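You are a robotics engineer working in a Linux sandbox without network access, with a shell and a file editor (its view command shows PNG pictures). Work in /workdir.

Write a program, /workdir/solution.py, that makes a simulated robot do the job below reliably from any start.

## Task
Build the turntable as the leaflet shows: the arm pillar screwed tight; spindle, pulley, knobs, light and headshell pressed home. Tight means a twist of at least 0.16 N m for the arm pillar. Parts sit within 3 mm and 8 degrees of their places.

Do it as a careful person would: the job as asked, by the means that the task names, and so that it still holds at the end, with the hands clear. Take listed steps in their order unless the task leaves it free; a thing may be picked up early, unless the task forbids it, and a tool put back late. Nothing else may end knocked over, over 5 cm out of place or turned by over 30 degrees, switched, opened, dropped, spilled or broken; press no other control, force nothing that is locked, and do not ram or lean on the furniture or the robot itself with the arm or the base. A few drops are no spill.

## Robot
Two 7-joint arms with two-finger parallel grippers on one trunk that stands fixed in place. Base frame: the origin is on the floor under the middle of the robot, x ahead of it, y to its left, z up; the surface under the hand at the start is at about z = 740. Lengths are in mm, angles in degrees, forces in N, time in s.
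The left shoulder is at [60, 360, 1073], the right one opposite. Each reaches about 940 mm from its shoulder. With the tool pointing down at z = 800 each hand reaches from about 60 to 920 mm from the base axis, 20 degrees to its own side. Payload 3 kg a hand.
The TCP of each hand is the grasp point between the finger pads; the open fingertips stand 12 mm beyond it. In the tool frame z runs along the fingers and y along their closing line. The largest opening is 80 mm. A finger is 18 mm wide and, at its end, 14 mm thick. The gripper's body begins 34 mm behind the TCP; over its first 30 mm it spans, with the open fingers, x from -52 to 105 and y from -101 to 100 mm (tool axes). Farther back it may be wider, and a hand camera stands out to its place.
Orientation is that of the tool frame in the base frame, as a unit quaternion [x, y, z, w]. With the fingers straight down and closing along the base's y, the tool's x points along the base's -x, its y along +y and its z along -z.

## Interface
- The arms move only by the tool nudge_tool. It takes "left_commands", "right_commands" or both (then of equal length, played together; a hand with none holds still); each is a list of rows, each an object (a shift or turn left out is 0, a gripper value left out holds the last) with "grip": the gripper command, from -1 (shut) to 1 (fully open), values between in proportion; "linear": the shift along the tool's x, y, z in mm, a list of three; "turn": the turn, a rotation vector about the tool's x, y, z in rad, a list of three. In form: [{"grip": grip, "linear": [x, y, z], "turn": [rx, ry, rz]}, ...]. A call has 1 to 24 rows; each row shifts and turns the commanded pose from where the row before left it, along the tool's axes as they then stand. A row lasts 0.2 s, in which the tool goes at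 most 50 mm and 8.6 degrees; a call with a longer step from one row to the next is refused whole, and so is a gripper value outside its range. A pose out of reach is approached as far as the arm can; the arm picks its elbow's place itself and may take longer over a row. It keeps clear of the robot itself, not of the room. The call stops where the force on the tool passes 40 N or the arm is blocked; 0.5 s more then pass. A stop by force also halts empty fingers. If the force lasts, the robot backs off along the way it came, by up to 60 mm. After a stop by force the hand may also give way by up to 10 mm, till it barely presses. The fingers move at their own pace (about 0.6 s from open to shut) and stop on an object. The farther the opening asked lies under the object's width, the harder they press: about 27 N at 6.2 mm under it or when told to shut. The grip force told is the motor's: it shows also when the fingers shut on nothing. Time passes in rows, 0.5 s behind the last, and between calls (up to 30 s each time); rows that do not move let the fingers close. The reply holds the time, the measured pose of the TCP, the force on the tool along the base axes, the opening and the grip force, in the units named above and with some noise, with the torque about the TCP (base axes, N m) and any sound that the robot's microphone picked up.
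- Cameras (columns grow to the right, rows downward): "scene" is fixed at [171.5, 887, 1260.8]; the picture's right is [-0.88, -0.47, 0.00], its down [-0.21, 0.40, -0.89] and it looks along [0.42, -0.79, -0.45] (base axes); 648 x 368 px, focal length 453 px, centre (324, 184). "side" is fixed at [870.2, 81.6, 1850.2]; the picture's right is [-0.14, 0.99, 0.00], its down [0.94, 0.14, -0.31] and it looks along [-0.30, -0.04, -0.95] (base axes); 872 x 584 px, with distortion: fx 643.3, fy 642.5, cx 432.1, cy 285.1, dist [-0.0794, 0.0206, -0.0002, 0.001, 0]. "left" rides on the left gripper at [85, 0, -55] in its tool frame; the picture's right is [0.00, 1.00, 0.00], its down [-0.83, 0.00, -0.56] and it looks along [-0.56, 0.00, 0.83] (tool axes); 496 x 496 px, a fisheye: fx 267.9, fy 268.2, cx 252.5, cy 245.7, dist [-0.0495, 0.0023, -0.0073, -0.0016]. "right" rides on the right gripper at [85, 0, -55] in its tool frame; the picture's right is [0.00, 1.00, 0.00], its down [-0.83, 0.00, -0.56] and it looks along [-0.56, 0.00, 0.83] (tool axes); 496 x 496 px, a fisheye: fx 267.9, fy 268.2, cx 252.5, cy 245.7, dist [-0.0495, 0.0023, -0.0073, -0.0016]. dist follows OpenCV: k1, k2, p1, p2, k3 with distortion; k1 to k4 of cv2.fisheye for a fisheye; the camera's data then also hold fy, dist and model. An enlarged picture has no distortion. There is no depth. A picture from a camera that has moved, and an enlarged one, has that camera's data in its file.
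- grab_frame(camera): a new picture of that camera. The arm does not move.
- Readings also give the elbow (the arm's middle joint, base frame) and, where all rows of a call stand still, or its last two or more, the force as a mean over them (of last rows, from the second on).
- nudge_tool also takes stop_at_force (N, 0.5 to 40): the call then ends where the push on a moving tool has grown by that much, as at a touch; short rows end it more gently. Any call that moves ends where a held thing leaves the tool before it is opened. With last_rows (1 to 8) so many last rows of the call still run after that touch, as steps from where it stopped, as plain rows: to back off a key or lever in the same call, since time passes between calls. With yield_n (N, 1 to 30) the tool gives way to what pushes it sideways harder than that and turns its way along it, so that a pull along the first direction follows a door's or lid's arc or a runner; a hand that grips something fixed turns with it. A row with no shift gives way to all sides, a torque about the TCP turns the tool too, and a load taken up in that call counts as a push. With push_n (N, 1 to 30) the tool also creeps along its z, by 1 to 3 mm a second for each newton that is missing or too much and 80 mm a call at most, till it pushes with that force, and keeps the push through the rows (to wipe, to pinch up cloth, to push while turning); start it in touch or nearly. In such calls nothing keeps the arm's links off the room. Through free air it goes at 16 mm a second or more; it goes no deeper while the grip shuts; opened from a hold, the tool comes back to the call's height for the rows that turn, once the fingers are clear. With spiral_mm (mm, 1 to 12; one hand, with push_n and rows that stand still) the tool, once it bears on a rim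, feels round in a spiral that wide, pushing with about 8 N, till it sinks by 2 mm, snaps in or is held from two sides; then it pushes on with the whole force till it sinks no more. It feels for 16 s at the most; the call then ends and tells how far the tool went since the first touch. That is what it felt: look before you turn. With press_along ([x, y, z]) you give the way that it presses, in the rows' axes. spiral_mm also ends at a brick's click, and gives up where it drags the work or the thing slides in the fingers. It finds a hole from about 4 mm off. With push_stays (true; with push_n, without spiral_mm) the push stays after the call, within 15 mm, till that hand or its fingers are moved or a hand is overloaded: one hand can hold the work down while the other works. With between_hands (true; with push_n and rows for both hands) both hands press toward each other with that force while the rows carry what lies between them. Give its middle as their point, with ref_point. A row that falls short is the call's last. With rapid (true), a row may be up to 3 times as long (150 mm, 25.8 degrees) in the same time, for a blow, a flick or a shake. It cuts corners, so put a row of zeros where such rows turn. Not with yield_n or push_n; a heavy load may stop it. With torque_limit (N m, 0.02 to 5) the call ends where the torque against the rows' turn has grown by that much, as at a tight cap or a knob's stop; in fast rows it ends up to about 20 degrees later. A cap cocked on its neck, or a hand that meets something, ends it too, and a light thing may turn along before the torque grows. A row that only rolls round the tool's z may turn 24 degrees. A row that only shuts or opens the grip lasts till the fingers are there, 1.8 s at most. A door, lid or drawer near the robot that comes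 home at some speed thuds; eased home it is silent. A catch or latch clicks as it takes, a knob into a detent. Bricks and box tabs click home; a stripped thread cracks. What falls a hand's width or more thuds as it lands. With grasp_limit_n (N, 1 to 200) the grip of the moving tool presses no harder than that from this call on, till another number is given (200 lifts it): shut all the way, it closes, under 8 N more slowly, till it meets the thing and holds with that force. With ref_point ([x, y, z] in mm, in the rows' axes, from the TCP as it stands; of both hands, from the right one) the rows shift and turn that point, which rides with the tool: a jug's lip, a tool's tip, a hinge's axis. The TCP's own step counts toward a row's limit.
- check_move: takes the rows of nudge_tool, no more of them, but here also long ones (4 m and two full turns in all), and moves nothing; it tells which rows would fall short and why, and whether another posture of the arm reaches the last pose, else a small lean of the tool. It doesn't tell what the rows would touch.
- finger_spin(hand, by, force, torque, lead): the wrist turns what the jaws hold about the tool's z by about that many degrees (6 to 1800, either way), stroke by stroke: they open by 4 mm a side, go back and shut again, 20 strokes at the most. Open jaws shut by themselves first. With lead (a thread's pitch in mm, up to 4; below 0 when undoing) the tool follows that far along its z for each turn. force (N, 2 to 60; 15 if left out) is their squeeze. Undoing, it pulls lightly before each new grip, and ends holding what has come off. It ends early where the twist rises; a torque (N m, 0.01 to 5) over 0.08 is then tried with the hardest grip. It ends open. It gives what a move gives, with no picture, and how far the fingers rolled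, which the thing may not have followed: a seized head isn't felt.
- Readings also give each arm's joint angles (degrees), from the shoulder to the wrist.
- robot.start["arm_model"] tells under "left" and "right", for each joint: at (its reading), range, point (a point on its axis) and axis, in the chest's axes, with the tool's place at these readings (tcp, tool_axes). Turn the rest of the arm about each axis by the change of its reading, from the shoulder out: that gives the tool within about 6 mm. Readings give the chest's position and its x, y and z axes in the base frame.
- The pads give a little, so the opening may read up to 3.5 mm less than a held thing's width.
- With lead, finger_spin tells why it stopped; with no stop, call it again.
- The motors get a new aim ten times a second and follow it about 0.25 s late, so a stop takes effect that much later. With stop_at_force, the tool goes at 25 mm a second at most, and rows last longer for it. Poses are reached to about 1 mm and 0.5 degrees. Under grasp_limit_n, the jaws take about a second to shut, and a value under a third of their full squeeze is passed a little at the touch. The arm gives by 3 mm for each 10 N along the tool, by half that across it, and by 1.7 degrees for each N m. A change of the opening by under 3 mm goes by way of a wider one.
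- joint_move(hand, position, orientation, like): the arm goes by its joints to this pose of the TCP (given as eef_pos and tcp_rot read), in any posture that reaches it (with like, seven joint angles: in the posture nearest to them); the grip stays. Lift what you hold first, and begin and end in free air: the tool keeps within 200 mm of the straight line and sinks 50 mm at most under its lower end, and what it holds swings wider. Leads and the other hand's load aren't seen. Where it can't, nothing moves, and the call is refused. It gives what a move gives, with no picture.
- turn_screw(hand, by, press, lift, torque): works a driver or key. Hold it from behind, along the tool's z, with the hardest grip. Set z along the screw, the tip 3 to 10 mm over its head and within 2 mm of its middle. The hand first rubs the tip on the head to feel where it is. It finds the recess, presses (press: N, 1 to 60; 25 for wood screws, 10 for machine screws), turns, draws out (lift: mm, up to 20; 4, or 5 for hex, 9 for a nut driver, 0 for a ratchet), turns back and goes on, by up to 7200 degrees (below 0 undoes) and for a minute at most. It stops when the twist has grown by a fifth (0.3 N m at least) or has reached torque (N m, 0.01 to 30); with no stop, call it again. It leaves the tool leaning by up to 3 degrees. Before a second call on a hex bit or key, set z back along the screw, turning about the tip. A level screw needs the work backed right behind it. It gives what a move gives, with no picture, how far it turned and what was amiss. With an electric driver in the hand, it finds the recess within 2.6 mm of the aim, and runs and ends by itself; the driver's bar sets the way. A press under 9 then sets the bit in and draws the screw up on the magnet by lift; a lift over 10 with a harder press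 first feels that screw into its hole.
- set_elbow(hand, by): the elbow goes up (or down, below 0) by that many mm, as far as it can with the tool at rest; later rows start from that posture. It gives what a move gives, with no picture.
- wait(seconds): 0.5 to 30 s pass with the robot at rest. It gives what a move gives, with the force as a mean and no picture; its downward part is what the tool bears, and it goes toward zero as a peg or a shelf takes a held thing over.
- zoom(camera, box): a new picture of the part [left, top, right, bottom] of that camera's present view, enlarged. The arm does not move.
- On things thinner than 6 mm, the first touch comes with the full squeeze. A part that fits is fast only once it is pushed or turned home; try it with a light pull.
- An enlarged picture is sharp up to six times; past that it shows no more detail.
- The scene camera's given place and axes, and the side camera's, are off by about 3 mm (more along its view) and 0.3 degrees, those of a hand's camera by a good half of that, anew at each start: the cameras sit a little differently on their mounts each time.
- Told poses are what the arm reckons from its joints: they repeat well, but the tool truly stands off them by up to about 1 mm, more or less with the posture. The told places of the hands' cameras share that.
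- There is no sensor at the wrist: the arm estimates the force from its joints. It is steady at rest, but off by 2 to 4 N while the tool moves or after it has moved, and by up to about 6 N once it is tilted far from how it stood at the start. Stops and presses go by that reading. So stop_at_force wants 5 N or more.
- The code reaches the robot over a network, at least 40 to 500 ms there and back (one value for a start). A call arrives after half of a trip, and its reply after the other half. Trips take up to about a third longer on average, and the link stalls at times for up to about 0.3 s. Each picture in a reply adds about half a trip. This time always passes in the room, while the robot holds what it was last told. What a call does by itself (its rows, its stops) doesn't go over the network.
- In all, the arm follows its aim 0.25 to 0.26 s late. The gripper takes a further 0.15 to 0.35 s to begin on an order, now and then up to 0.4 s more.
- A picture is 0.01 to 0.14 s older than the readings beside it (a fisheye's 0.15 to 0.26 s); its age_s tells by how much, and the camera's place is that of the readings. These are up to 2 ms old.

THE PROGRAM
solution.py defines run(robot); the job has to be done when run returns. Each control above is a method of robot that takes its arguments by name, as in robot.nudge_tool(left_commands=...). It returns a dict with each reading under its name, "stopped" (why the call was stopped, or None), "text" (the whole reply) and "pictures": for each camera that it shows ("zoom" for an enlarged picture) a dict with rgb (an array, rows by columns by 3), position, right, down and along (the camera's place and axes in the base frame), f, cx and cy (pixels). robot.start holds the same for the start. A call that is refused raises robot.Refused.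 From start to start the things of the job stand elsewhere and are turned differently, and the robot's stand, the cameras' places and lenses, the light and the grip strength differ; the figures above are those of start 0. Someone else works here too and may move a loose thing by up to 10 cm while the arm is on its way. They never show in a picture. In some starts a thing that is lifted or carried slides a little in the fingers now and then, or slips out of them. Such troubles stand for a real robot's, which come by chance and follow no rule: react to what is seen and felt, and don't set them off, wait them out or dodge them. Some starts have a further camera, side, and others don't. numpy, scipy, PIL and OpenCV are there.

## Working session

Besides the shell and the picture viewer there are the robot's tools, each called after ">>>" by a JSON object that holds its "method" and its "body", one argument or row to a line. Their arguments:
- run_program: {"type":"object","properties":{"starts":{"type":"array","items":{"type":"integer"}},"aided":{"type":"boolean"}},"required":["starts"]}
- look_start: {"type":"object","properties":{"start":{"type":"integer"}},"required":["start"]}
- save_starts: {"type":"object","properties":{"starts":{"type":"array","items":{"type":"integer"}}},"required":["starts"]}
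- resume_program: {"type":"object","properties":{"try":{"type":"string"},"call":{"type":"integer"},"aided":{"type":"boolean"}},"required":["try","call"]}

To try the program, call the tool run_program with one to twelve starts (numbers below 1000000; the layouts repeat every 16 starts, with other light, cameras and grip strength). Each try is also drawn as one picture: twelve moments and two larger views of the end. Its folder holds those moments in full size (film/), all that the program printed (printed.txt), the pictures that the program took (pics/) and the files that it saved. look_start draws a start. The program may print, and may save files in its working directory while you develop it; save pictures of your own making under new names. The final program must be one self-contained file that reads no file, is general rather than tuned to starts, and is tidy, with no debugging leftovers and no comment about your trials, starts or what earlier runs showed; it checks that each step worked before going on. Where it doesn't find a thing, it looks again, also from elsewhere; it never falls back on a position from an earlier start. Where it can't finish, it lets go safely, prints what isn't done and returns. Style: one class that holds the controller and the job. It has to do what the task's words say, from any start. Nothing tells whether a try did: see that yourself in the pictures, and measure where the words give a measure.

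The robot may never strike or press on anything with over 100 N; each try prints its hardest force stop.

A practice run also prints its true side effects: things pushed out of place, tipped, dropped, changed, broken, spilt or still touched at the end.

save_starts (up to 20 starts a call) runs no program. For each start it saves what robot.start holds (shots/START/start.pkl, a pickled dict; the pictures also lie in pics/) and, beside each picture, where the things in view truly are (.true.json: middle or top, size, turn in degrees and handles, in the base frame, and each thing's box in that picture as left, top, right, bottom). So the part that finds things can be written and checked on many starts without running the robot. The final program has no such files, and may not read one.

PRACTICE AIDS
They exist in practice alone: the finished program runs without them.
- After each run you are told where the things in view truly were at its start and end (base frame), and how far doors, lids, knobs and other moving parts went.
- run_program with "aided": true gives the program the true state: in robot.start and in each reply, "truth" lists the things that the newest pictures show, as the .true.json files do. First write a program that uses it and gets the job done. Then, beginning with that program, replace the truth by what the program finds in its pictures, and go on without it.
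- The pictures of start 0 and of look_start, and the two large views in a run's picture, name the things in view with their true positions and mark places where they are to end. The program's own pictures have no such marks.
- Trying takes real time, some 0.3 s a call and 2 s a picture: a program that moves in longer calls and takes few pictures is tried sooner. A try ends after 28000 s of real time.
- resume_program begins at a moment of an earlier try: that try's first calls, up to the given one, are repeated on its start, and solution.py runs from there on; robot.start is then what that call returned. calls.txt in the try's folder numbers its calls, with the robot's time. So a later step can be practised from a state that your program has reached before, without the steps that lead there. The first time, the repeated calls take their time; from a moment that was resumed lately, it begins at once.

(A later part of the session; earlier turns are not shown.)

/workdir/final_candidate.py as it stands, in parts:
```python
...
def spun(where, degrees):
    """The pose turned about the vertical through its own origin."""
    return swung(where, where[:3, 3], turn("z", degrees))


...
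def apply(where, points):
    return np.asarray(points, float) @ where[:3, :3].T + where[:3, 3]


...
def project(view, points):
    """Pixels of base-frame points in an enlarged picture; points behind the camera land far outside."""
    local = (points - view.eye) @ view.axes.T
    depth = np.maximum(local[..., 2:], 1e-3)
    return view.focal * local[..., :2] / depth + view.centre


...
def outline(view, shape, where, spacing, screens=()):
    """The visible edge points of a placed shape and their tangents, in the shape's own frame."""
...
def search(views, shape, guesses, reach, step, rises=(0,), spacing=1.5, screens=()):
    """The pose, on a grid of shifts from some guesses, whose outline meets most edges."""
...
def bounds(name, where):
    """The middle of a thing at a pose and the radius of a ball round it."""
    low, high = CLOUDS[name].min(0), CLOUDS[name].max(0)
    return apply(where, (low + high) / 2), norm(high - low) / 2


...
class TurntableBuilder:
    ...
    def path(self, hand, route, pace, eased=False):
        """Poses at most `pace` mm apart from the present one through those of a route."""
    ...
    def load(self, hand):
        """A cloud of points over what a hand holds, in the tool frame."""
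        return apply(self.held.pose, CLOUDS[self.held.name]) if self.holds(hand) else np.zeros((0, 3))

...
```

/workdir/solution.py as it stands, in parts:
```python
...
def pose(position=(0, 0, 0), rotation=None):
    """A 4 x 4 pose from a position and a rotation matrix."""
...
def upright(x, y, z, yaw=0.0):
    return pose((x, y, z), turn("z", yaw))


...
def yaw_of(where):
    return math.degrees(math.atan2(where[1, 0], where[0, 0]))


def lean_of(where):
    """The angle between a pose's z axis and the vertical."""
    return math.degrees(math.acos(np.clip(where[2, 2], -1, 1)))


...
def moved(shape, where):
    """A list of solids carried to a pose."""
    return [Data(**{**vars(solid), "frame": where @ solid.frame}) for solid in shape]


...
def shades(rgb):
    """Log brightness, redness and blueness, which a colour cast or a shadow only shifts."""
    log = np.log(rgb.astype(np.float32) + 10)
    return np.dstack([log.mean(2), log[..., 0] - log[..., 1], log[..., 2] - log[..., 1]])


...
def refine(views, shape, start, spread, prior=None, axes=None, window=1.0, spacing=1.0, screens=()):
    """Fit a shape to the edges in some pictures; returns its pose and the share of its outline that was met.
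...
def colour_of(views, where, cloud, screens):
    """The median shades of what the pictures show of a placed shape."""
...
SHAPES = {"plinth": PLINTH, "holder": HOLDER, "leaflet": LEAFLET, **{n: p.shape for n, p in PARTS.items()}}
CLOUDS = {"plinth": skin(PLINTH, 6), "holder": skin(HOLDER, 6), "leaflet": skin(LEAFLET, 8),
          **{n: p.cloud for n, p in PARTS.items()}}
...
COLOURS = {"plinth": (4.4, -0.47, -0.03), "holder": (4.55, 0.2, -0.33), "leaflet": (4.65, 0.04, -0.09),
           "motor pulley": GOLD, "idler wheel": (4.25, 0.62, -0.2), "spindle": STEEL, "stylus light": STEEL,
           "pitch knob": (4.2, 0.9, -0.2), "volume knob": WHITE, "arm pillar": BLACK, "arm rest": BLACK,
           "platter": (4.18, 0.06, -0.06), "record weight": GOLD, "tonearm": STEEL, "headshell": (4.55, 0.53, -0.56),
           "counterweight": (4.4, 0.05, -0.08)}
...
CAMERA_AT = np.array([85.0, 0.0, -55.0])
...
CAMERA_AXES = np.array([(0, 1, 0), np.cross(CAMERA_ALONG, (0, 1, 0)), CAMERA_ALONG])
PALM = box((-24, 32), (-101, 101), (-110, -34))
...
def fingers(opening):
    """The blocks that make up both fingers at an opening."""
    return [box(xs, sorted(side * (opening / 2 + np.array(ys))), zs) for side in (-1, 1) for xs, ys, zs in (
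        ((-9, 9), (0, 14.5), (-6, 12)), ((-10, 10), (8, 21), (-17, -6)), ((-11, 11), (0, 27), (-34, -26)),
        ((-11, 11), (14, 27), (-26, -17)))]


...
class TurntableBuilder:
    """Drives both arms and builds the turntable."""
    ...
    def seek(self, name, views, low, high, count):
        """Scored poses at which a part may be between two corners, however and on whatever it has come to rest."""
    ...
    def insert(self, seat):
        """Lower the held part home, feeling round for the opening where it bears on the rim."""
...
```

View /workdir/runs/028_start123/film.png

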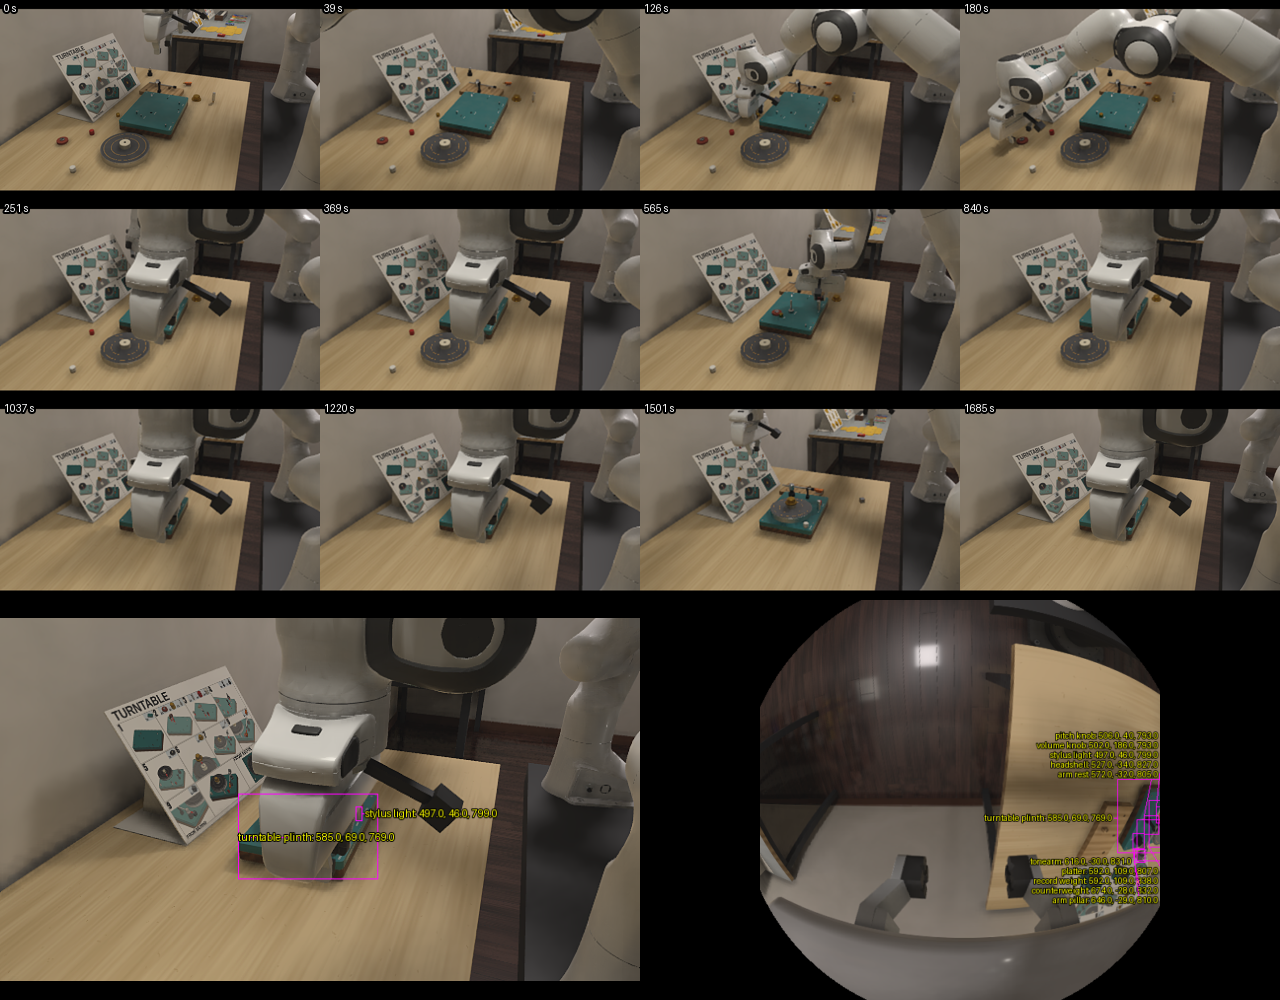

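>>> {"method": "run_program", "body": {
  "starts": [126,127,140,134,147],
  "aided": false
}}

```text
start 126: the program ran to its end; ended at 964 s after 643 calls; force stops 0; side effects: none; picture: runs/029_start126/film.png
truly, at the start (base frame, mm): turntable plinth middle [464.0, 175.0, 769.0], turned -78.0 degrees; idler wheel middle [693.0, 410.0, 747.0], turned 117.0 degrees; platter middle [562.0, 475.0, 760.0], turned 176.0 degrees; record weight middle [784.0, -220.0, 751.0], turned 131.0 degrees; arm rest middle [608.0, -32.0, 781.0], turned -91.0 degrees; tonearm middle [617.0, -93.0, 773.0], turned -91.0 degrees; counterweight middle [547.0, -227.0, 751.0], turned -73.0 degrees; spindle middle [764.0, 131.0, 776.0], turned -136.0 degrees; motor pulley middle [710.0, 543.0, 748.0], turned 74.0 degrees; arm pillar middle [748.0, -85.0, 766.0], turned 79.0 degrees; headshell middle [664.0, -189.0, 750.0], turned -121.0 degrees; stylus light middle [750.0, -157.0, 765.0], turned 120.0 degrees; volume knob middle [626.0, 271.0, 749.0], turned 44.0 degrees; pitch knob middle [712.0, 275.0, 749.0], turned 132.0 degrees; turntable parts holder middle [608.0, -62.0, 757.0], turned -91.0 degrees
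truly, at the end (base frame, mm): turntable plinth middle [462.0, 174.0, 769.0], turned -78.0 degrees; idler wheel middle [505.0, 253.0, 792.0], turned 96.0 degrees; platter middle [462.0, 215.0, 807.0], turned 137.0 degrees; record weight middle [462.0, 214.0, 838.0], turned 172.0 degrees; arm rest middle [466.0, 72.0, 805.0], turned -78.0 degrees; tonearm middle [510.0, 82.0, 831.0], turned -79.0 degrees; counterweight middle [566.0, 93.0, 832.0], turned -78.0 degrees; spindle middle [462.0, 214.0, 804.0], turned -159.0 degrees; motor pulley middle [478.0, 262.0, 792.0], turned 44.0 degrees; arm pillar middle [540.0, 88.0, 810.0], turned 40.0 degrees; headshell middle [422.0, 64.0, 827.0], turned -79.0 degrees; stylus light middle [379.0, 135.0, 799.0], turned 137.0 degrees; volume knob middle [360.0, 275.0, 793.0], turned 22.0 degrees; pitch knob middle [396.0, 96.0, 793.0], turned 95.0 degrees; yellow filter middle [535.0, 655.0, 748.0], turned -90.0 degrees; red filter middle [565.0, 720.0, 748.0], turned -90.0 degrees
The turntable is built.

start 127: the program ran to its end; ended at 1230 s after 654 calls; force stops 0; side effects: none; picture: runs/029_start127/film.png
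truly, at the start (base frame, mm): turntable plinth middle [620.0, 10.0, 769.0], turned -90.0 degrees; idler wheel middle [658.0, 197.0, 747.0], turned -150.0 degrees; platter middle [566.0, 330.0, 760.0], turned -90.0 degrees; record weight middle [860.0, -268.0, 751.0], turned -86.0 degrees; arm rest middle [664.0, -206.0, 781.0], turned -92.0 degrees; tonearm middle [671.0, -266.0, 773.0], turned -92.0 degrees; counterweight middle [699.0, -368.0, 751.0], turned -89.0 degrees; spindle middle [465.0, -190.0, 776.0], turned 75.0 degrees; motor pulley middle [713.0, 393.0, 748.0], turned -125.0 degrees; arm pillar middle [447.0, -361.0, 766.0], turned -145.0 degrees; headshell middle [462.0, -278.0, 750.0], turned -122.0 degrees; stylus light middle [407.0, -37.0, 765.0], turned 40.0 degrees; volume knob middle [760.0, 89.0, 749.0], turned -148.0 degrees; pitch knob middle [739.0, 217.0, 749.0], turned 112.0 degrees; turntable parts holder middle [663.0, -236.0, 757.0], turned -92.0 degrees; leaflet middle [913.0, 46.0, 873.0], turned -92.0 degrees
truly, at the end (base frame, mm): turntable plinth middle [619.0, 9.0, 769.0], turned -90.0 degrees; idler wheel middle [678.0, 78.0, 792.0], turned -113.0 degrees; platter middle [627.0, 50.0, 807.0], turned -116.0 degrees; record weight middle [627.0, 49.0, 838.0], turned -65.0 degrees; arm rest middle [602.0, -91.0, 805.0], turned -91.0 degrees; tonearm middle [646.0, -91.0, 831.0], turned -90.0 degrees; counterweight middle [705.0, -91.0, 832.0], turned -89.0 degrees; spindle middle [627.0, 49.0, 804.0], turned 89.0 degrees; motor pulley middle [653.0, 93.0, 792.0], turned -160.0 degrees; arm pillar middle [677.0, -91.0, 810.0], turned -111.0 degrees; headshell middle [557.0, -92.0, 827.0], turned -90.0 degrees; stylus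 light middle [530.0, -10.0, 799.0], turned 39.0 degrees; volume knob middle [541.0, 130.0, 793.0], turned 162.0 degrees; pitch knob middle [538.0, -52.0, 793.0], turned -2.0 degrees; yellow filter middle [535.0, 505.0, 748.0], turned -90.0 degrees; blue filter middle [535.0, 640.0, 748.0], turned -90.0 degrees
The turntable is built.

start 140: the program ran to its end; ended at 2416 s after 1253 calls; force stops 0; side effects: none; picture: runs/029_start140/film.png
truly, at the start (base frame, mm): turntable plinth middle [615.0, 73.0, 769.0], turned -7.0 degrees; idler wheel middle [816.0, 377.0, 747.0], turned 94.0 degrees; platter middle [520.0, 350.0, 760.0], turned -121.0 degrees; record weight middle [911.0, -315.0, 751.0], turned 108.0 degrees; arm rest middle [594.0, -130.0, 781.0], turned -109.0 degrees; tonearm middle [583.0, -190.0, 773.0], turned -109.0 degrees; counterweight middle [674.0, -317.0, 751.0], turned -91.0 degrees; spindle middle [896.0, -252.0, 776.0], turned -46.0 degrees; motor pulley middle [660.0, 267.0, 748.0], turned -83.0 degrees; arm pillar middle [560.0, -368.0, 766.0], turned -78.0 degrees; headshell middle [459.0, -276.0, 750.0], turned -78.0 degrees; stylus light middle [810.0, -334.0, 765.0], turned -80.0 degrees; volume knob middle [710.0, 345.0, 749.0], turned 89.0 degrees; pitch knob middle [669.0, 319.0, 749.0], turned 30.0 degrees; turntable parts holder middle [584.0, -159.0, 757.0], turned -109.0 degrees; leaflet middle [888.0, 41.0, 873.0], turned -88.0 degrees
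truly, at the end (base frame, mm): turntable plinth middle [615.0, 73.0, 769.0], turned -7.0 degrees; idler wheel middle [554.0, 139.0, 792.0], turned 14.0 degrees; platter middle [577.0, 86.0, 807.0], turned -140.0 degrees; record weight middle [577.0, 86.0, 838.0], turned 162.0 degrees; arm rest middle [712.0, 44.0, 805.0], turned 173.0 degrees; tonearm middle [718.0, 87.0, 831.0], turned -7.0 degrees; counterweight middle [725.0, 144.0, 832.0], turned -7.0 degrees; spindle middle [576.0, 86.0, 804.0], turned -29.0 degrees; motor pulley middle [537.0, 117.0, 792.0], turned -103.0 degrees; arm pillar middle [722.0, 118.0, 810.0], turned 2.0 degrees; headshell middle [706.0, -1.0, 827.0], turned -8.0 degrees; stylus light middle [623.0, -18.0, 800.0], turned -158.0 degrees; volume knob middle [486.0, 10.0, 793.0], turned 25.0 degrees; pitch knob middle [666.0, -15.0, 793.0], turned -116.0 degrees; yellow filter middle [535.0, 555.0, 748.0], turned -90.0 degrees; red filter middle [565.0, 620.0, 748.0], turned -90.0 degrees
Setback: the stylus light has slipped from the right hand.
Setback: the arm pillar has slipped from the right hand.
Setback: the record weight has slipped from the right hand.
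Setback: the headshell is not to be seen.
Setback: the headshell is not to be seen.
Setback: the headshell is not to be seen.
The turntable is built.

start 134: the program ran to its end; ended at 1333 s after 726 calls; force stops 0; side effects: none; picture: runs/029_start134/film.png
truly, at the start (base frame, mm): turntable plinth middle [561.0, 80.0, 769.0], turned 171.0 degrees; idler wheel middle [769.0, 182.0, 747.0], turned -32.0 degrees; platter middle [585.0, 341.0, 760.0], turned 70.0 degrees; record weight middle [375.0, -113.0, 751.0], turned -83.0 degrees; arm rest middle [639.0, -118.0, 781.0], turned -76.0 degrees; tonearm middle [663.0, -173.0, 773.0], turned -76.0 degrees; counterweight middle [625.0, -256.0, 751.0], turned -126.0 degrees; spindle middle [458.0, -289.0, 776.0], turned -174.0 degrees; motor pulley middle [744.0, 367.0, 748.0], turned 56.0 degrees; arm pillar middle [723.0, -274.0, 766.0], turned 16.0 degrees; headshell middle [584.0, -316.0, 750.0], turned -58.0 degrees; stylus light middle [498.0, -277.0, 765.0], turned 116.0 degrees; volume knob middle [907.0, 315.0, 749.0], turned 79.0 degrees; pitch knob middle [737.0, 410.0, 749.0], turned -82.0 degrees; turntable parts holder middle [647.0, -147.0, 757.0], turned -76.0 degrees; leaflet middle [909.0, 60.0, 873.0], turned -90.0 degrees
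truly, at the end (base frame, mm): turntable plinth middle [558.0, 78.0, 769.0], turned 171.0 degrees; idler wheel middle [617.0, 10.0, 792.0], turned -140.0 degrees; platter middle [596.0, 64.0, 807.0], turned 39.0 degrees; record weight middle [596.0, 64.0, 838.0], turned -55.0 degrees; arm rest middle [461.0, 111.0, 805.0], turned -9.0 degrees; tonearm middle [455.0, 66.0, 831.0], turned 171.0 degrees; counterweight middle [445.0, 9.0, 832.0], turned -9.0 degrees; spindle middle [596.0, 64.0, 804.0], turned -148.0 degrees; motor pulley middle [635.0, 32.0, 792.0], turned 11.0 degrees; arm pillar middle [450.0, 36.0, 810.0], turned 32.0 degrees; headshell middle [469.0, 154.0, 827.0], turned 170.0 degrees; stylus light middle [552.0, 169.0, 799.0], turned 143.0 degrees; volume knob middle [688.0, 138.0, 793.0], turned 77.0 degrees; pitch knob middle [509.0, 168.0, 793.0], turned -88.0 degrees; yellow filter middle [535.0, 555.0, 748.0], turned -90.0 degrees; red filter middle [565.0, 620.0, 748.0], turned -90.0 degrees
The turntable is built.

start 147: the program ran to its end; ended at 1214 s after 767 calls; force stops 0; side effects: none; picture: runs/029_start147/film.png
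truly, at the start (base frame, mm): turntable plinth middle [595.0, 68.0, 769.0], turned -92.0 degrees; idler wheel middle [734.0, 431.0, 747.0], turned 2.0 degrees; platter middle [587.0, 341.0, 760.0], turned -85.0 degrees; record weight middle [411.0, -289.0, 751.0], turned -94.0 degrees; arm rest middle [565.0, -132.0, 781.0], turned -85.0 degrees; tonearm middle [579.0, -191.0, 773.0], turned -85.0 degrees; counterweight middle [617.0, -289.0, 751.0], turned -84.0 degrees; spindle middle [842.0, -365.0, 776.0], turned 132.0 degrees; motor pulley middle [765.0, 38.0, 748.0], turned 16.0 degrees; arm pillar middle [644.0, -383.0, 766.0], turned -12.0 degrees; headshell middle [556.0, -290.0, 750.0], turned -70.0 degrees; stylus light middle [508.0, -247.0, 765.0], turned 0.0 degrees; volume knob middle [785.0, 423.0, 749.0], turned 45.0 degrees; pitch knob middle [793.0, 302.0, 749.0], turned 26.0 degrees; turntable parts holder middle [567.0, -162.0, 757.0], turned -85.0 degrees; leaflet middle [909.0, 48.0, 873.0], turned -92.0 degrees
truly, at the end (base frame, mm): turntable plinth middle [595.0, 68.0, 769.0], turned -92.0 degrees; idler wheel middle [656.0, 135.0, 792.0], turned -19.0 degrees; platter middle [604.0, 108.0, 807.0], turned -102.0 degrees; record weight middle [605.0, 108.0, 838.0], turned -66.0 degrees; arm rest middle [574.0, -31.0, 805.0], turned -92.0 degrees; tonearm middle [618.0, -32.0, 831.0], turned -93.0 degrees; counterweight middle [676.0, -35.0, 832.0], turned -93.0 degrees; spindle middle [604.0, 108.0, 804.0], turned -173.0 degrees; motor pulley middle [631.0, 150.0, 792.0], turned -20.0 degrees; arm pillar middle [649.0, -34.0, 810.0], turned 18.0 degrees; headshell middle [529.0, -28.0, 828.0], turned -92.0 degrees; stylus light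 middle [505.0, 52.0, 799.0], turned 21.0 degrees; volume knob middle [520.0, 191.0, 793.0], turned 15.0 degrees; pitch knob middle [511.0, 9.0, 793.0], turned -49.0 degrees; yellow filter middle [535.0, 555.0, 748.0], turned -90.0 degrees; red filter middle [565.0, 620.0, 748.0], turned -90.0 degrees
Setback: the idler wheel does not sit in its seat.
The turntable is built.
```

```bash
cd /workdir; cat > ends.txt <<'E'
126: turntable plinth middle [462.0, 174.0, 769.0], turned -78.0 degrees; idler wheel middle [505.0, 253.0, 792.0], turned 96.0 degrees; platter middle [462.0, 215.0, 807.0], turned 137.0 degrees; record weight middle [462.0, 214.0, 838.0], turned 172.0 degrees; arm rest middle [466.0, 72.0, 805.0], turned -78.0 degrees; tonearm middle [510.0, 82.0, 831.0], turned -79.0 degrees; counterweight middle [566.0, 93.0, 832.0], turned -78.0 degrees; spindle middle [462.0, 214.0, 804.0], turned -159.0 degrees; motor pulley middle [478.0, 262.0, 792.0], turned 44.0 degrees; arm pillar middle [540.0, 88.0, 810.0], turned 40.0 degrees; headshell middle [422.0, 64.0, 827.0], turned -79.0 degrees; stylus light middle [379.0, 135.0, 799.0], turned 137.0 degrees; volume knob middle [360.0, 275.0, 793.0], turned 22.0 degrees; pitch knob middle [396.0, 96.0, 793.0], turned 95.0 degrees
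127: turntable plinth middle [619.0, 9.0, 769.0], turned -90.0 degrees; idler wheel middle [678.0, 78.0, 792.0], turned -113.0 degrees; platter middle [627.0, 50.0, 807.0], turned -116.0 degrees; record weight middle [627.0, 49.0, 838.0], turned -65.0 degrees; arm rest middle [602.0, -91.0, 805.0], turned -91.0 degrees; tonearm middle [646.0, -91.0, 831.0], turned -90.0 degrees; counterweight middle [705.0, -91.0, 832.0], turned -89.0 degrees; spindle middle [627.0, 49.0, 804.0], turned 89.0 degrees; motor pulley middle [653.0, 93.0, 792.0], turned -160.0 degrees; arm pillar middle [677.0, -91.0, 810.0], turned -111.0 degrees; headshell middle [557.0, -92.0, 827.0], turned -90.0 degrees; stylus light middle [530.0, -10.0, 799.0], turned 39.0 degrees; volume knob middle [541.0, 130.0, 793.0], turned 162.0 degrees; pitch knob middle [538.0, -52.0, 793.0], turned -2.0 degrees
140: turntable plinth middle [615.0, 73.0, 769.0], turned -7.0 degrees; idler wheel middle [554.0, 139.0, 792.0], turned 14.0 degrees; platter middle [577.0, 86.0, 807.0], turned -140.0 degrees; record weight middle [577.0, 86.0, 838.0], turned 162.0 degrees; arm rest middle [712.0, 44.0, 805.0], turned 173.0 degrees; tonearm middle [718.0, 87.0, 831.0], turned -7.0 degrees; counterweight middle [725.0, 144.0, 832.0], turned -7.0 degrees; spindle middle [576.0, 86.0, 804.0], turned -29.0 degrees; motor pulley middle [537.0, 117.0, 792.0], turned -103.0 degrees; arm pillar middle [722.0, 118.0, 810.0], turned 2.0 degrees; headshell middle [706.0, -1.0, 827.0], turned -8.0 degrees; stylus light middle [623.0, -18.0, 800.0], turned -158.0 degrees; volume knob middle [486.0, 10.0, 793.0], turned 25.0 degrees; pitch knob middle [666.0, -15.0, 793.0], turned -116.0 degrees
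134: turntable plinth middle [558.0, 78.0, 769.0], turned 171.0 degrees; idler wheel middle [617.0, 10.0, 792.0], turned -140.0 degrees; platter middle [596.0, 64.0, 807.0], turned 39.0 degrees; record weight middle [596.0, 64.0, 838.0], turned -55.0 degrees; arm rest middle [461.0, 111.0, 805.0], turned -9.0 degrees; tonearm middle [455.0, 66.0, 831.0], turned 171.0 degrees; counterweight middle [445.0, 9.0, 832.0], turned -9.0 degrees; spindle middle [596.0, 64.0, 804.0], turned -148.0 degrees; motor pulley middle [635.0, 32.0, 792.0], turned 11.0 degrees; arm pillar middle [450.0, 36.0, 810.0], turned 32.0 degrees; headshell middle [469.0, 154.0, 827.0], turned 170.0 degrees; stylus light middle [552.0, 169.0, 799.0], turned 143.0 degrees; volume knob middle [688.0, 138.0, 793.0], turned 77.0 degrees; pitch knob middle [509.0, 168.0, 793.0], turned -88.0 degrees
147: turntable plinth middle [595.0, 68.0, 769.0], turned -92.0 degrees; idler wheel middle [656.0, 135.0, 792.0], turned -19.0 degrees; platter middle [604.0, 108.0, 807.0], turned -102.0 degrees; record weight middle [605.0, 108.0, 838.0], turned -66.0 degrees; arm rest middle [574.0, -31.0, 805.0], turned -92.0 degrees; tonearm middle [618.0, -32.0, 831.0], turned -93.0 degrees; counterweight middle [676.0, -35.0, 832.0], turned -93.0 degrees; spindle middle [604.0, 108.0, 804.0], turned -173.0 degrees; motor pulley middle [631.0, 150.0, 792.0], turned -20.0 degrees; arm pillar middle [649.0, -34.0, 810.0], turned 18.0 degrees; headshell middle [529.0, -28.0, 828.0], turned -92.0 degrees; stylus light middle [505.0, 52.0, 799.0], turned 21.0 degrees; volume knob middle [520.0, 191.0, 793.0], turned 15.0 degrees; pitch knob middle [511.0, 9.0, 793.0], turned -49.0 degrees
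E
python3 chk.py ends.txt; ls runs/029_start140/pics | wc -l; ls runs/029_start140/pics | tail -5; head -3 runs/029_start140/calls.txt
```

```text
126 [('counterweight', [0.9, -1.1, 0.0]), ('stylus light', [0.9, -0.3, 0.0]), ('spindle', [0.9, 0.3, 0.0])] yaws [0, -1, -1, 0]
127 [('headshell', [1.4, 0.1, 0.0]), ('platter', [-1.0, -0.3, 0.0]), ('motor pulley', [-1.0, 0.3, 0.0])] yaws [-1, 0, 0, 1]
140 [('counterweight', [0.0, -1.5, 0.0]), ('stylus light', [-0.4, -0.2, 1.0]), ('arm rest', [-0.1, 0.6, 0.0])] yaws [0, 0, -1, 0]
134 [('counterweight', [1.1, -0.5, 0.0]), ('arm rest', [0.9, -0.8, 0.0]), ('volume knob', [0.7, -0.2, 0.0])] yaws [0, 0, -1, 0]
147 [('headshell', [-1.6, -0.9, 1.0]), ('tonearm', [-0.9, -0.8, 0.0]), ('counterweight', [-0.1, -1.2, 0.0])] yaws [0, -1, 0, -1]
742
995_zoom.png
997_zoom.json
997_zoom.png
998_zoom.json
998_zoom.png
1 1.1 s nudge_tool
2 1.8 s nudge_tool
3 1.9 s zoom
```

View /workdir/runs/029_start140/film.png

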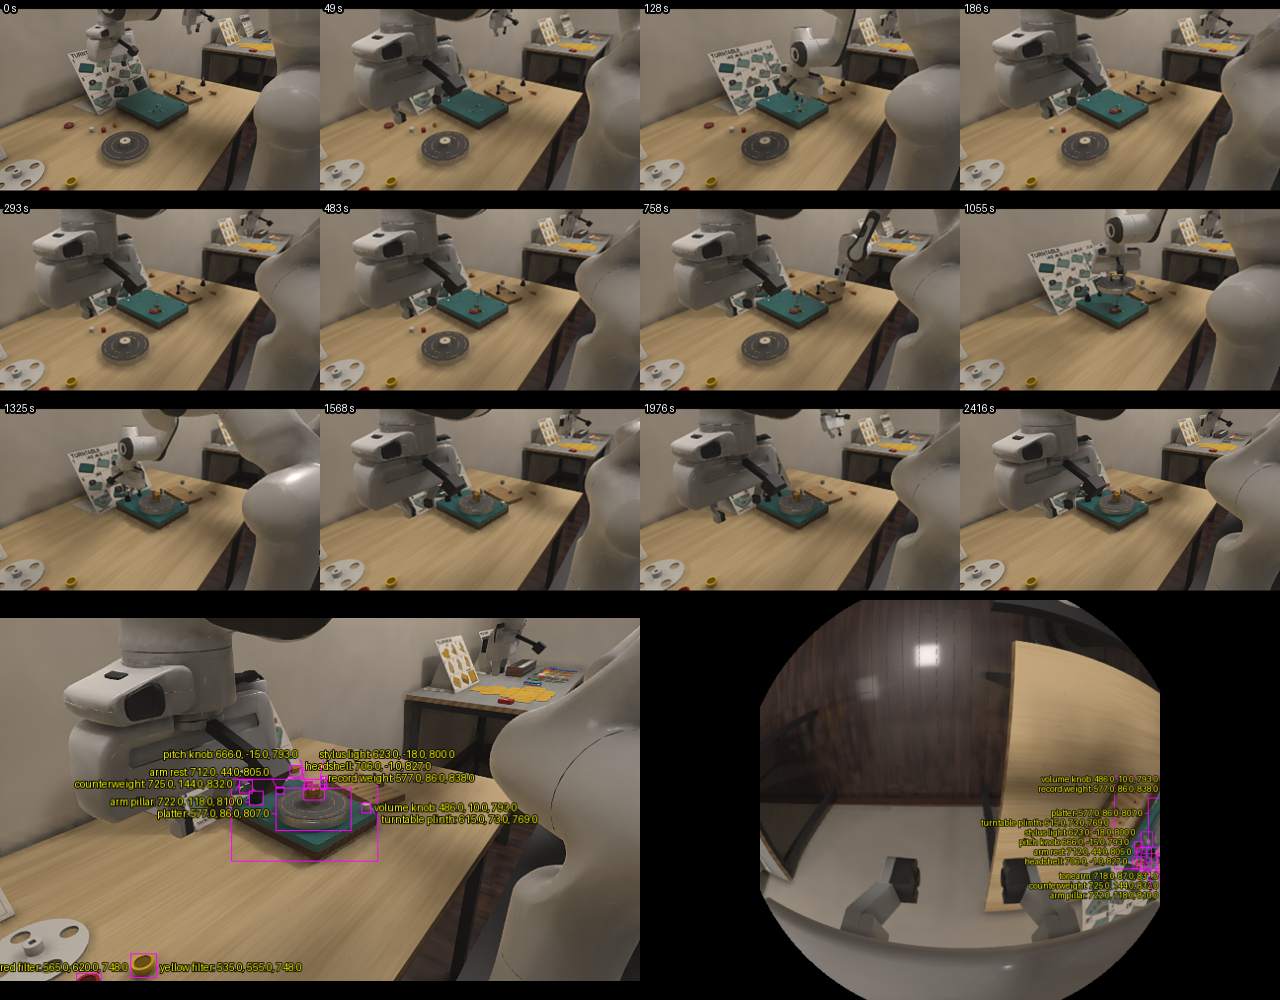

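```bash
cd /workdir && python3 - <<'E'
import json, glob, re, numpy as np
d='runs/029_start140/'
calls={int(l.split()[0]):(float(l.split()[1]), l.split()[3]) for l in open(d+'calls.txt')}
print(open(sorted(glob.glob(d+'pics/*.json'))[5]).read()[:600])
rows=[]
for f in glob.glob(d+'pics/*.json'):
    n=int(re.search(r'/(\d+)_',f)[1]); j=json.load(open(f)); rows.append((n,j))
rows.sort(key=lambda r:r[0])
out=[]
for n,j in rows:
    p=np.array(j['position']); a=np.array(j['along']); q=p+a*(750-p[2])/a[2]
    out.append(f"{n}:{calls.get(n,(0,))[0]:.0f}s z{p[2]:.0f}({q[0]:.0f},{q[1]:.0f})")
print(' '.join(o for o,(n,j) in zip(out,rows) if j['position'][2]<1060))
print([ (n,c) for n,c in calls.items() if c[1] not in ('nudge_tool','zoom')])
E
```

```text
{"position": [522.6, -291.0, 1120.5], "right": [0.0, 1.0, -0.0007], "down": [0.8268, 0.0004, 0.5625], "along": [0.5624, -0.0006, -0.8268], "f": 478.8, "cx": 249.3, "cy": -16.9, "age_s": 0.261}
29:32s z886(447,-264) 29:32s z900(487,-9) 29:32s z845(529,-383) 29:32s z885(778,-281) 29:32s z869(706,346) 29:32s z906(585,-172) 29:32s z842(589,-149) 29:32s z886(681,-131) 29:32s z876(676,-318) 29:32s z830(651,294) 29:32s z872(453,-277) 29:32s z925(651,206) 29:32s z854(812,-278) 29:32s z911(739,41) 29:32s z869(622,-205) 29:32s z866(914,-309) 29:32s z838(638,-211) 29:32s z866(659,273) 29:32s z892(532,346) 29:32s z810(773,392) 29:32s z905(555,-182) 29:32s z901(633,176) 29:32s z901(634,176) 29:32s z810(626,330) 29:32s z831(787,387) 29:32s z909(551,116) 29:32s z901(633,176) 29:32s z815(372,-141) 29:32s z904(549,-164) 29:32s z866(763,-126) 29:32s z868(811,379) 29:32s z910(571,-365) 29:32s z916(645,196) 29:32s z906(481,-147) 29:32s z1056(768,247) 29:32s z807(894,-309) 29:32s z907(487,-14) 29:32s z912(380,-191) 29:32s z836(886,150) 29:32s z873(675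,-316) 29:32s z838(909,166) 29:32s z1056(768,247) 29:32s z778(859,-317) 29:32s z906(385,-204) 29:32s z906(556,-174) 29:32s z910(798,-57) 29:32s z906(537,-159) 29:32s z926(609,-100) 29:32s z888(462,-277) 29:32s z808(645,309) 29:32s z810(381,-59) 29:32s z887(685,-129) 29:32s z838(909,166) 29:32s z941(719,91) 29:32s z866(804,-336) 29:32s z908(500,-148) 29:32s z883(778,-126) 29:32s z888(599,-119) 29:32s z855(812,-277) 29:32s z910(742,101) 29:32s z954(720,123) 29:32s z857(798,-56) 29:32s z838(910,166) 29:32s z910(742,101) 29:32s z909(551,116) 29:32s z812(670,361) 29:32s z953(739,29) 29:32s z887(461,-277) 29:32s z887(802,-98) 29:32s z885(628,169) 29:32s z910(742,101) 29:32s z907(646,-25) 29:32s z838(381,-78) 29:32s z829(740,-135) 29:32s z876(381,-99) 29:32s z971(710,-49) 29:32s z906(830,-328) 29:32s z842(588,-149) 29:32s z810(729,-139) 29:32s z887(460,-276) 29:32s z815(372,-141) 29:32s z907(539,-171) 29:32s z904(537,96) 29:32s z958(690,90) 29:32s z953(739,29) 29:32s z786(863,-311) 29:32s z895(541,-378) 29:32s z918(743,38) 29:32s z906(570,-182) 29:32s z908(568,-171) 29:32s z810(413,-285) 29:32s z905(609,-198) 29:32s z839(769,-312) 29:32s z908(556,-173) 29:32s z897(552,123) 29:32s z932(708,33) 29:32s z888(460,-278) 29:32s z907(542,-168) 29:32s z925(651,206) 29:32s z876(815,-276) 29:32s z786(863,-311) 29:32s z909(799,-97) 29:32s z816(524,-378) 29:32s z958(690,90) 29:32s z931(711,39) 29:32s z812(670,361) 29:32s z854(508,355) 29:32s z954(720,123) 29:32s z907(541,-171) 29:32s z905(534,-101) 29:32s z807(630,-315) 29:32s z888(461,-276) 29:32s z909(551,116) 29:32s z874(382,-100) 29:32s z834(643,326) 29:32s z887(461,-276) 29:32s z898(649,-25) 29:32s z832(493,359) 29:32s z845(529,-383) 29:32s z871(668,319) 29:32s z935(719,100) 29:32s z932(708,33) 29:32s z837(650,-316) 29:32s z888(460,-275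) 29:32s z958(690,90) 29:32s z907(646,-25) 29:32s z902(536,102) 29:32s z887(685,-129) 29:32s z907(487,-14) 29:32s z876(677,-317) 29:32s z810(729,-140) 29:32s z845(945,-308) 29:32s z815(892,-257) 29:32s z838(381,-123) 29:32s z907(487,-14) 29:32s z815(892,-257) 29:32s z838(638,-211) 29:32s z912(370,-185) 29:32s z868(379,-178) 29:32s z885(680,-128) 29:32s z866(556,-369) 29:32s z894(973,-188) 29:32s z912(824,-275) 29:32s z925(604,57) 29:32s z931(548,-377) 29:32s z778(859,-317) 29:32s z903(743,101) 29:32s z906(559,-172) 29:32s z808(645,309) 29:32s z953(739,29) 29:32s z835(954,-316) 29:32s z832(493,359) 29:32s z905(506,-132) 29:32s z845(368,-195) 29:32s z809(773,393) 29:32s z925(651,206) 29:32s z836(684,354) 29:32s z888(460,-274) 29:32s z808(630,-315) 29:32s z910(560,-360) 29:32s z904(537,96) 29:32s z876(380,-100) 29:32s z884(781,-282) 29:32s z829(782,-346) 29:32s z816(523,-379) 29:32s z971(710,-49) 29:32s z828(783,-347) 29:32s z800(894,-315) 29:32s z835(431,-283) 29:32s z918(743,38) 29:32s z855(935,-218) 29:32s z908(518,-101) 29:32s z904(580,-361) 29:32s z907(646,-25) 29:32s z811(413,-285) 29:32s z920(914,-310) 29:32s z904(537,96) 29:32s z885(445,-265) 29:32s z918(743,38) 29:32s z906(488,-130) 29:32s z907(783,-124) 29:32s z954(720,123) 29:32s z971(710,-49) 29:32s z810(626,330) 29:32s z810(381,-59)
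[(326, (484.1, 'joint_move')), (420, (622.4, 'joint_move')), (488, (746.1, 'joint_move')), (533, (819.9, 'joint_move')), (572, (951.4, 'finger_spin')), (906, (1573.6, 'joint_move')), (933, (1682.9, 'joint_move')), (983, (1796.9, 'joint_move')), (1001, (1875.5, 'joint_move')), (1009, (1911.8, 'joint_move')), (1057, (2022.1, 'joint_move')), (1074, (2105.8, 'joint_move')), (1093, (2168.0, 'joint_move')), (1148, (2258.6, 'joint_move')), (1196, (2334.0, 'joint_move'))]
```

```bash
cd /workdir && cat > pl.py <<'E'
import json, glob, re, sys, os, numpy as np, cv2
d='runs/%s/'%sys.argv[1]; lo,hi=int(sys.argv[2]),int(sys.argv[3])
calls={int(l.split()[0]):float(l.split()[1]) for l in open(d+'calls.txt')}
ims=[];out=[]
for n in range(lo,hi+1):
    f=d+'pics/%03d_zoom.json'%n
    if not os.path.exists(f): continue
    j=json.load(open(f)); p=np.array(j['position'])
    if p[2]>1060: continue
    im=cv2.imread(f[:-4]+'png'); h,w=im.shape[:2]
    a=np.array(j['along'])+np.array(j['right'])*(w/2-j['cx'])/j['f']+np.array(j['down'])*(h/2-j['cy'])/j['f']; q=p+a*(750-p[2])/a[2]
    t=f"{n} {calls.get(n,0):.0f}s ({q[0]:.0f},{q[1]:.0f})"; out.append(t)
    im=cv2.resize((255*(im/255.)**.7).astype(np.uint8),(220,220),interpolation=cv2.INTER_AREA); cv2.putText(im,t,(2,14),0,.45,(0,255,255),1); ims.append(im)
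print(len(ims), '; '.join(out))
ims=ims[:42]
while len(ims)%7: ims.append(np.zeros((220,220,3),np.uint8))
cv2.imwrite('/tmp/m.png',np.vstack([np.hstack(ims[i:i+7]) for i in range(0,len(ims),7)]))
E
python3 pl.py 029_start140 880 1130
```

```text
29 888 1487s (696,-93); 892 1492s (461,-277); 894 1492s (461,-277); 897 1495s (551,-163); 899 1524s (537,-161); 903 1532s (585,-174); 905 1569s (569,-170); 908 1579s (570,-184); 910 1580s (554,-180); 958 1710s (460,-277); 960 1713s (460,-276); 968 1718s (498,-151); 970 1721s (483,-148); 977 1755s (504,-133); 979 1758s (489,-129); 986 1802s (558,-173); 988 1806s (542,-170); 1038 1943s (461,-278); 1040 1944s (461,-277); 1046 1949s (557,-174); 1048 1951s (540,-169); 1055 2019s (535,-104); 1057 2022s (517,-100); 1065 2053s (684,-129); 1067 2058s (685,-129); 1114 2211s (461,-278); 1116 2212s (461,-277); 1122 2223s (679,-130); 1124 2224s (682,-129)
```

View /tmp/m.png

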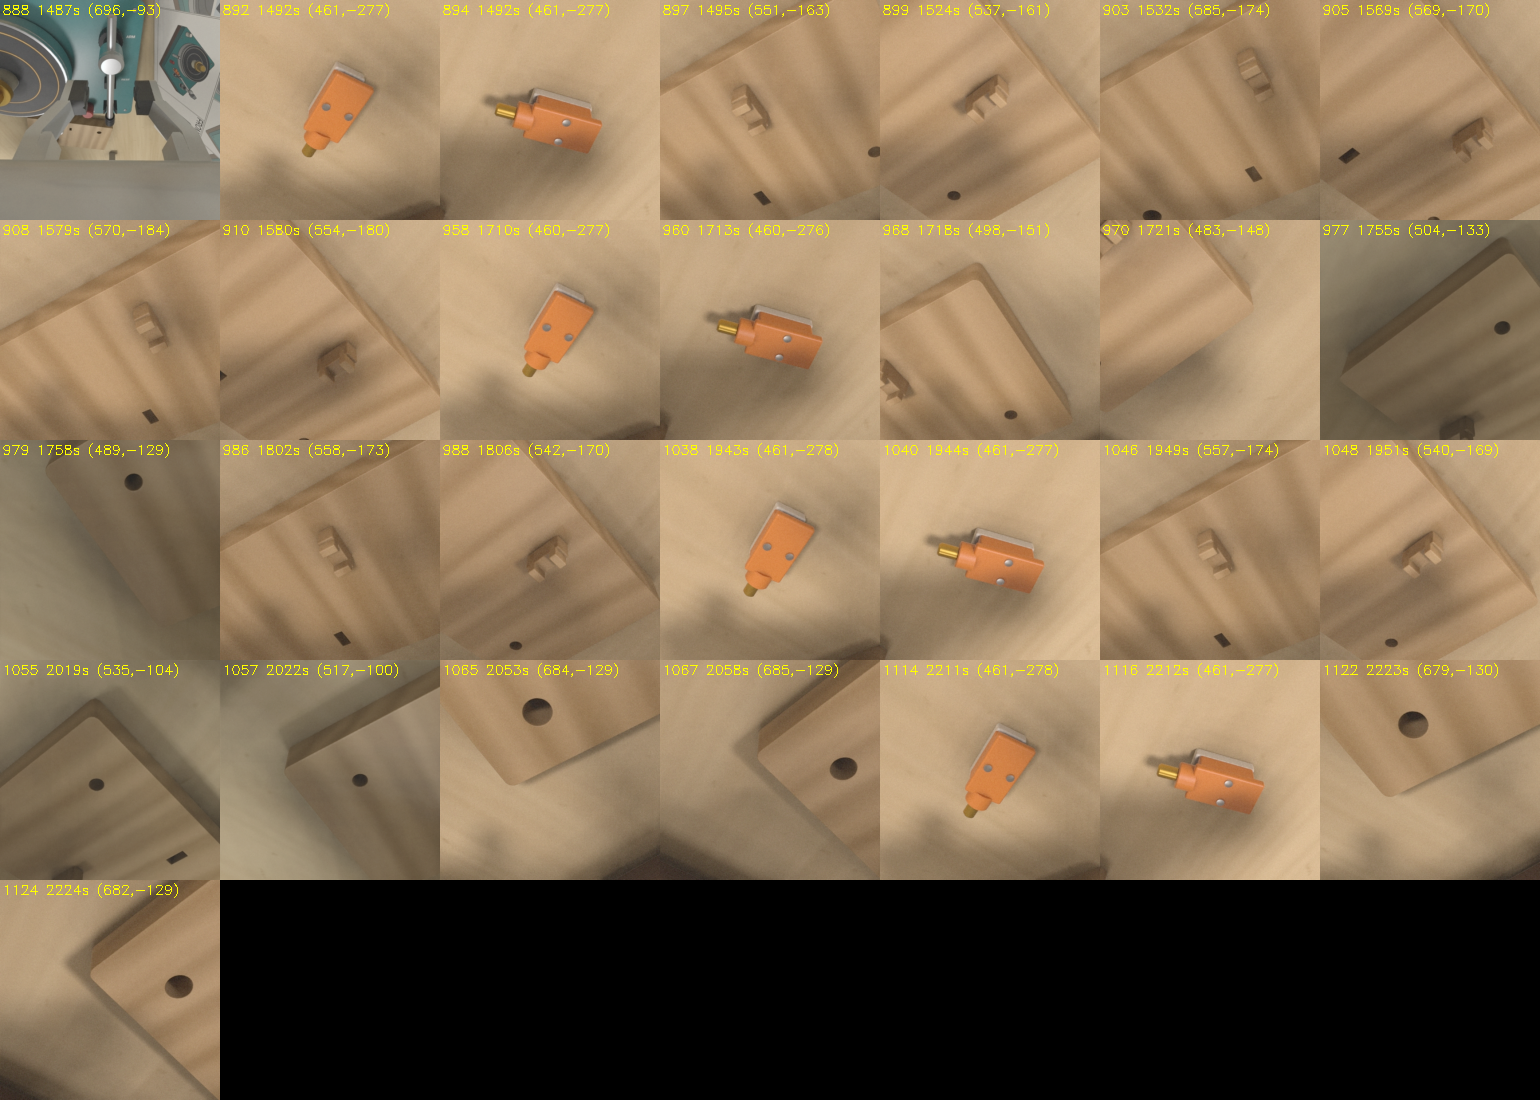

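```bash
cd /workdir && cat > dev/o10.py <<'E'
import sys, json, math, numpy as np, cv2
sys.path.insert(0, '/workdir')
from solution import *
import solution as S
def load(run, n):
    f = f'/workdir/runs/{run}/pics/{n:03d}_zoom'; j = json.load(open(f + '.json'))
    axes = np.array([j['right'], j['down'], j['along']])
    R = Rotation.from_matrix(axes.T @ CAMERA_AXES).as_matrix(); tool = pose(np.array(j['position']) - R @ CAMERA_AT, R)
    return Data(rgb=cv2.imread(f + '.png')[..., ::-1].copy(), eye=np.array(j['position']), axes=axes, focal=j['f'], centre=np.array([j['cx'], j['cy']]), tensor=None, tool=tool, screens=moved(fingers(80) + [PALM], tool))
def builder():
    b = TurntableBuilder.__new__(TurntableBuilder); b.place = {'plinth': upright(615, 73, 784.1, -7)}; b.leaflets = []; b.table_front = 200; b.fitted = []; b.held = None
    return b
if __name__ == '__main__':
    b = builder()
    for a, c in ((892, 894), (958, 960), (1038, 1040), (1114, 1116)):
        views = [load('029_start140', n) for n in (a, c)]
        p = np.array([460, -276.])
        found = b.seek('headshell', views, p - 15, p + 15, 3)
        sc, w = found[0]
        w2, share = refine(views, SHAPES['headshell'], w, (4, 4, .3, .1, .1, 5), window=1.5, spacing=1.5)
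        print(a, [(round(s, 2), round(lean_of(x)), round(yaw_of(x))) for s, x in found[:4]], 'share', round(share, 2), 'colour', colour_of(views, w, CLOUDS['headshell'], []).round(2), 'table', np.median(shades(views[0].rgb).reshape(-1, 3), 0).round(2), COLOURS['headshell'])
E
python3 dev/o10.py
```

```text
892 [(np.float64(0.19), 0, -74), (np.float64(0.17), 176, 102), (np.float64(0.17), 0, 101), (np.float64(0.12), 166, -83)] share 0.28 colour [ 4.65  0.63 -0.7 ] table [ 4.87  0.22 -0.32] (4.55, 0.53, -0.56)
958 [(np.float64(0.22), 0, -74), (np.float64(0.16), 176, 100), (np.float64(0.16), 166, -79), (np.float64(0.14), 166, 106)] share 0.29 colour [ 4.65  0.63 -0.7 ] table [ 4.88  0.22 -0.32] (4.55, 0.53, -0.56)
1038 [(np.float64(0.2), 0, -74), (np.float64(0.17), 0, 101), (np.float64(0.16), 176, 102), (np.float64(0.15), 166, -78)] share 0.28 colour [ 4.68  0.63 -0.7 ] table [ 4.89  0.22 -0.32] (4.55, 0.53, -0.56)
1114 [(np.float64(0.21), 0, -74), (np.float64(0.17), 0, 101), (np.float64(0.13), 166, -80), (np.float64(0.13), 166, 107)] share 0.27 colour [ 4.64  0.63 -0.7 ] table [ 4.85  0.22 -0.32] (4.55, 0.53, -0.56)
```

```bash
cd /workdir && cat > dev/o11.py <<'E'
from o10 import *
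b = builder(); ims = []
views = [load('029_start140', n) for n in (892, 894)]
p = np.array([460, -276.])
sc, w = b.seek('headshell', views, p - 15, p + 15, 3)[0]
sh = SHAPES['headshell']
s2 = search(views, sh, [spun(w, a) for a in range(-8, 9, 2)], 4, .5)
w2, sh2 = refine(views, sh, s2, (3, 3, .15, .2, .2, 3), spacing=1.5, window=1.5)
w3, sh3 = refine(views, sh, s2, (3, 3, 2, 4, 4, 3), spacing=1.5, window=1.5)
for x, s in ((w, sc), (w2, sh2), (w3, sh3)):
    print(x[:3, 3].round(1), round(yaw_of(x), 1), round(lean_of(x), 1), round(s, 2))
    r = []
    for v in views:
        im = v.rgb.copy(); P, _ = outline(v, sh, x, .7)
        c = project(v, bounds('headshell', x)[0]).astype(int)
        im = cv2.resize(im, None, fx=2, fy=2)
        for u in project(v, apply(x, P)): cv2.circle(im, (int(u[0] * 2+1), int(u[1] * 2+1)), 1, (0, 0, 255), -1)
        r.append(cv2.resize(im[max(2*c[1]-320,0):2*c[1]+320, max(2*c[0]-320,0):2*c[0]+320], (480, 480)))
    ims.append(np.vstack(r))
print(views[0].rgb.shape, views[0].focal)
cv2.imwrite('/tmp/m.png', np.hstack(ims)[..., ::-1])
E
cd dev && python3 o11.py
```

```text
[ 461.7 -275.7  739.9] -74.2 0.0 0.19
[ 461.7 -276.6  739.9] -78.6 0.0 0.34
[ 461.7 -276.4  739.9] -78.1 1.5 0.36
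(496, 496, 3) 806.2
```

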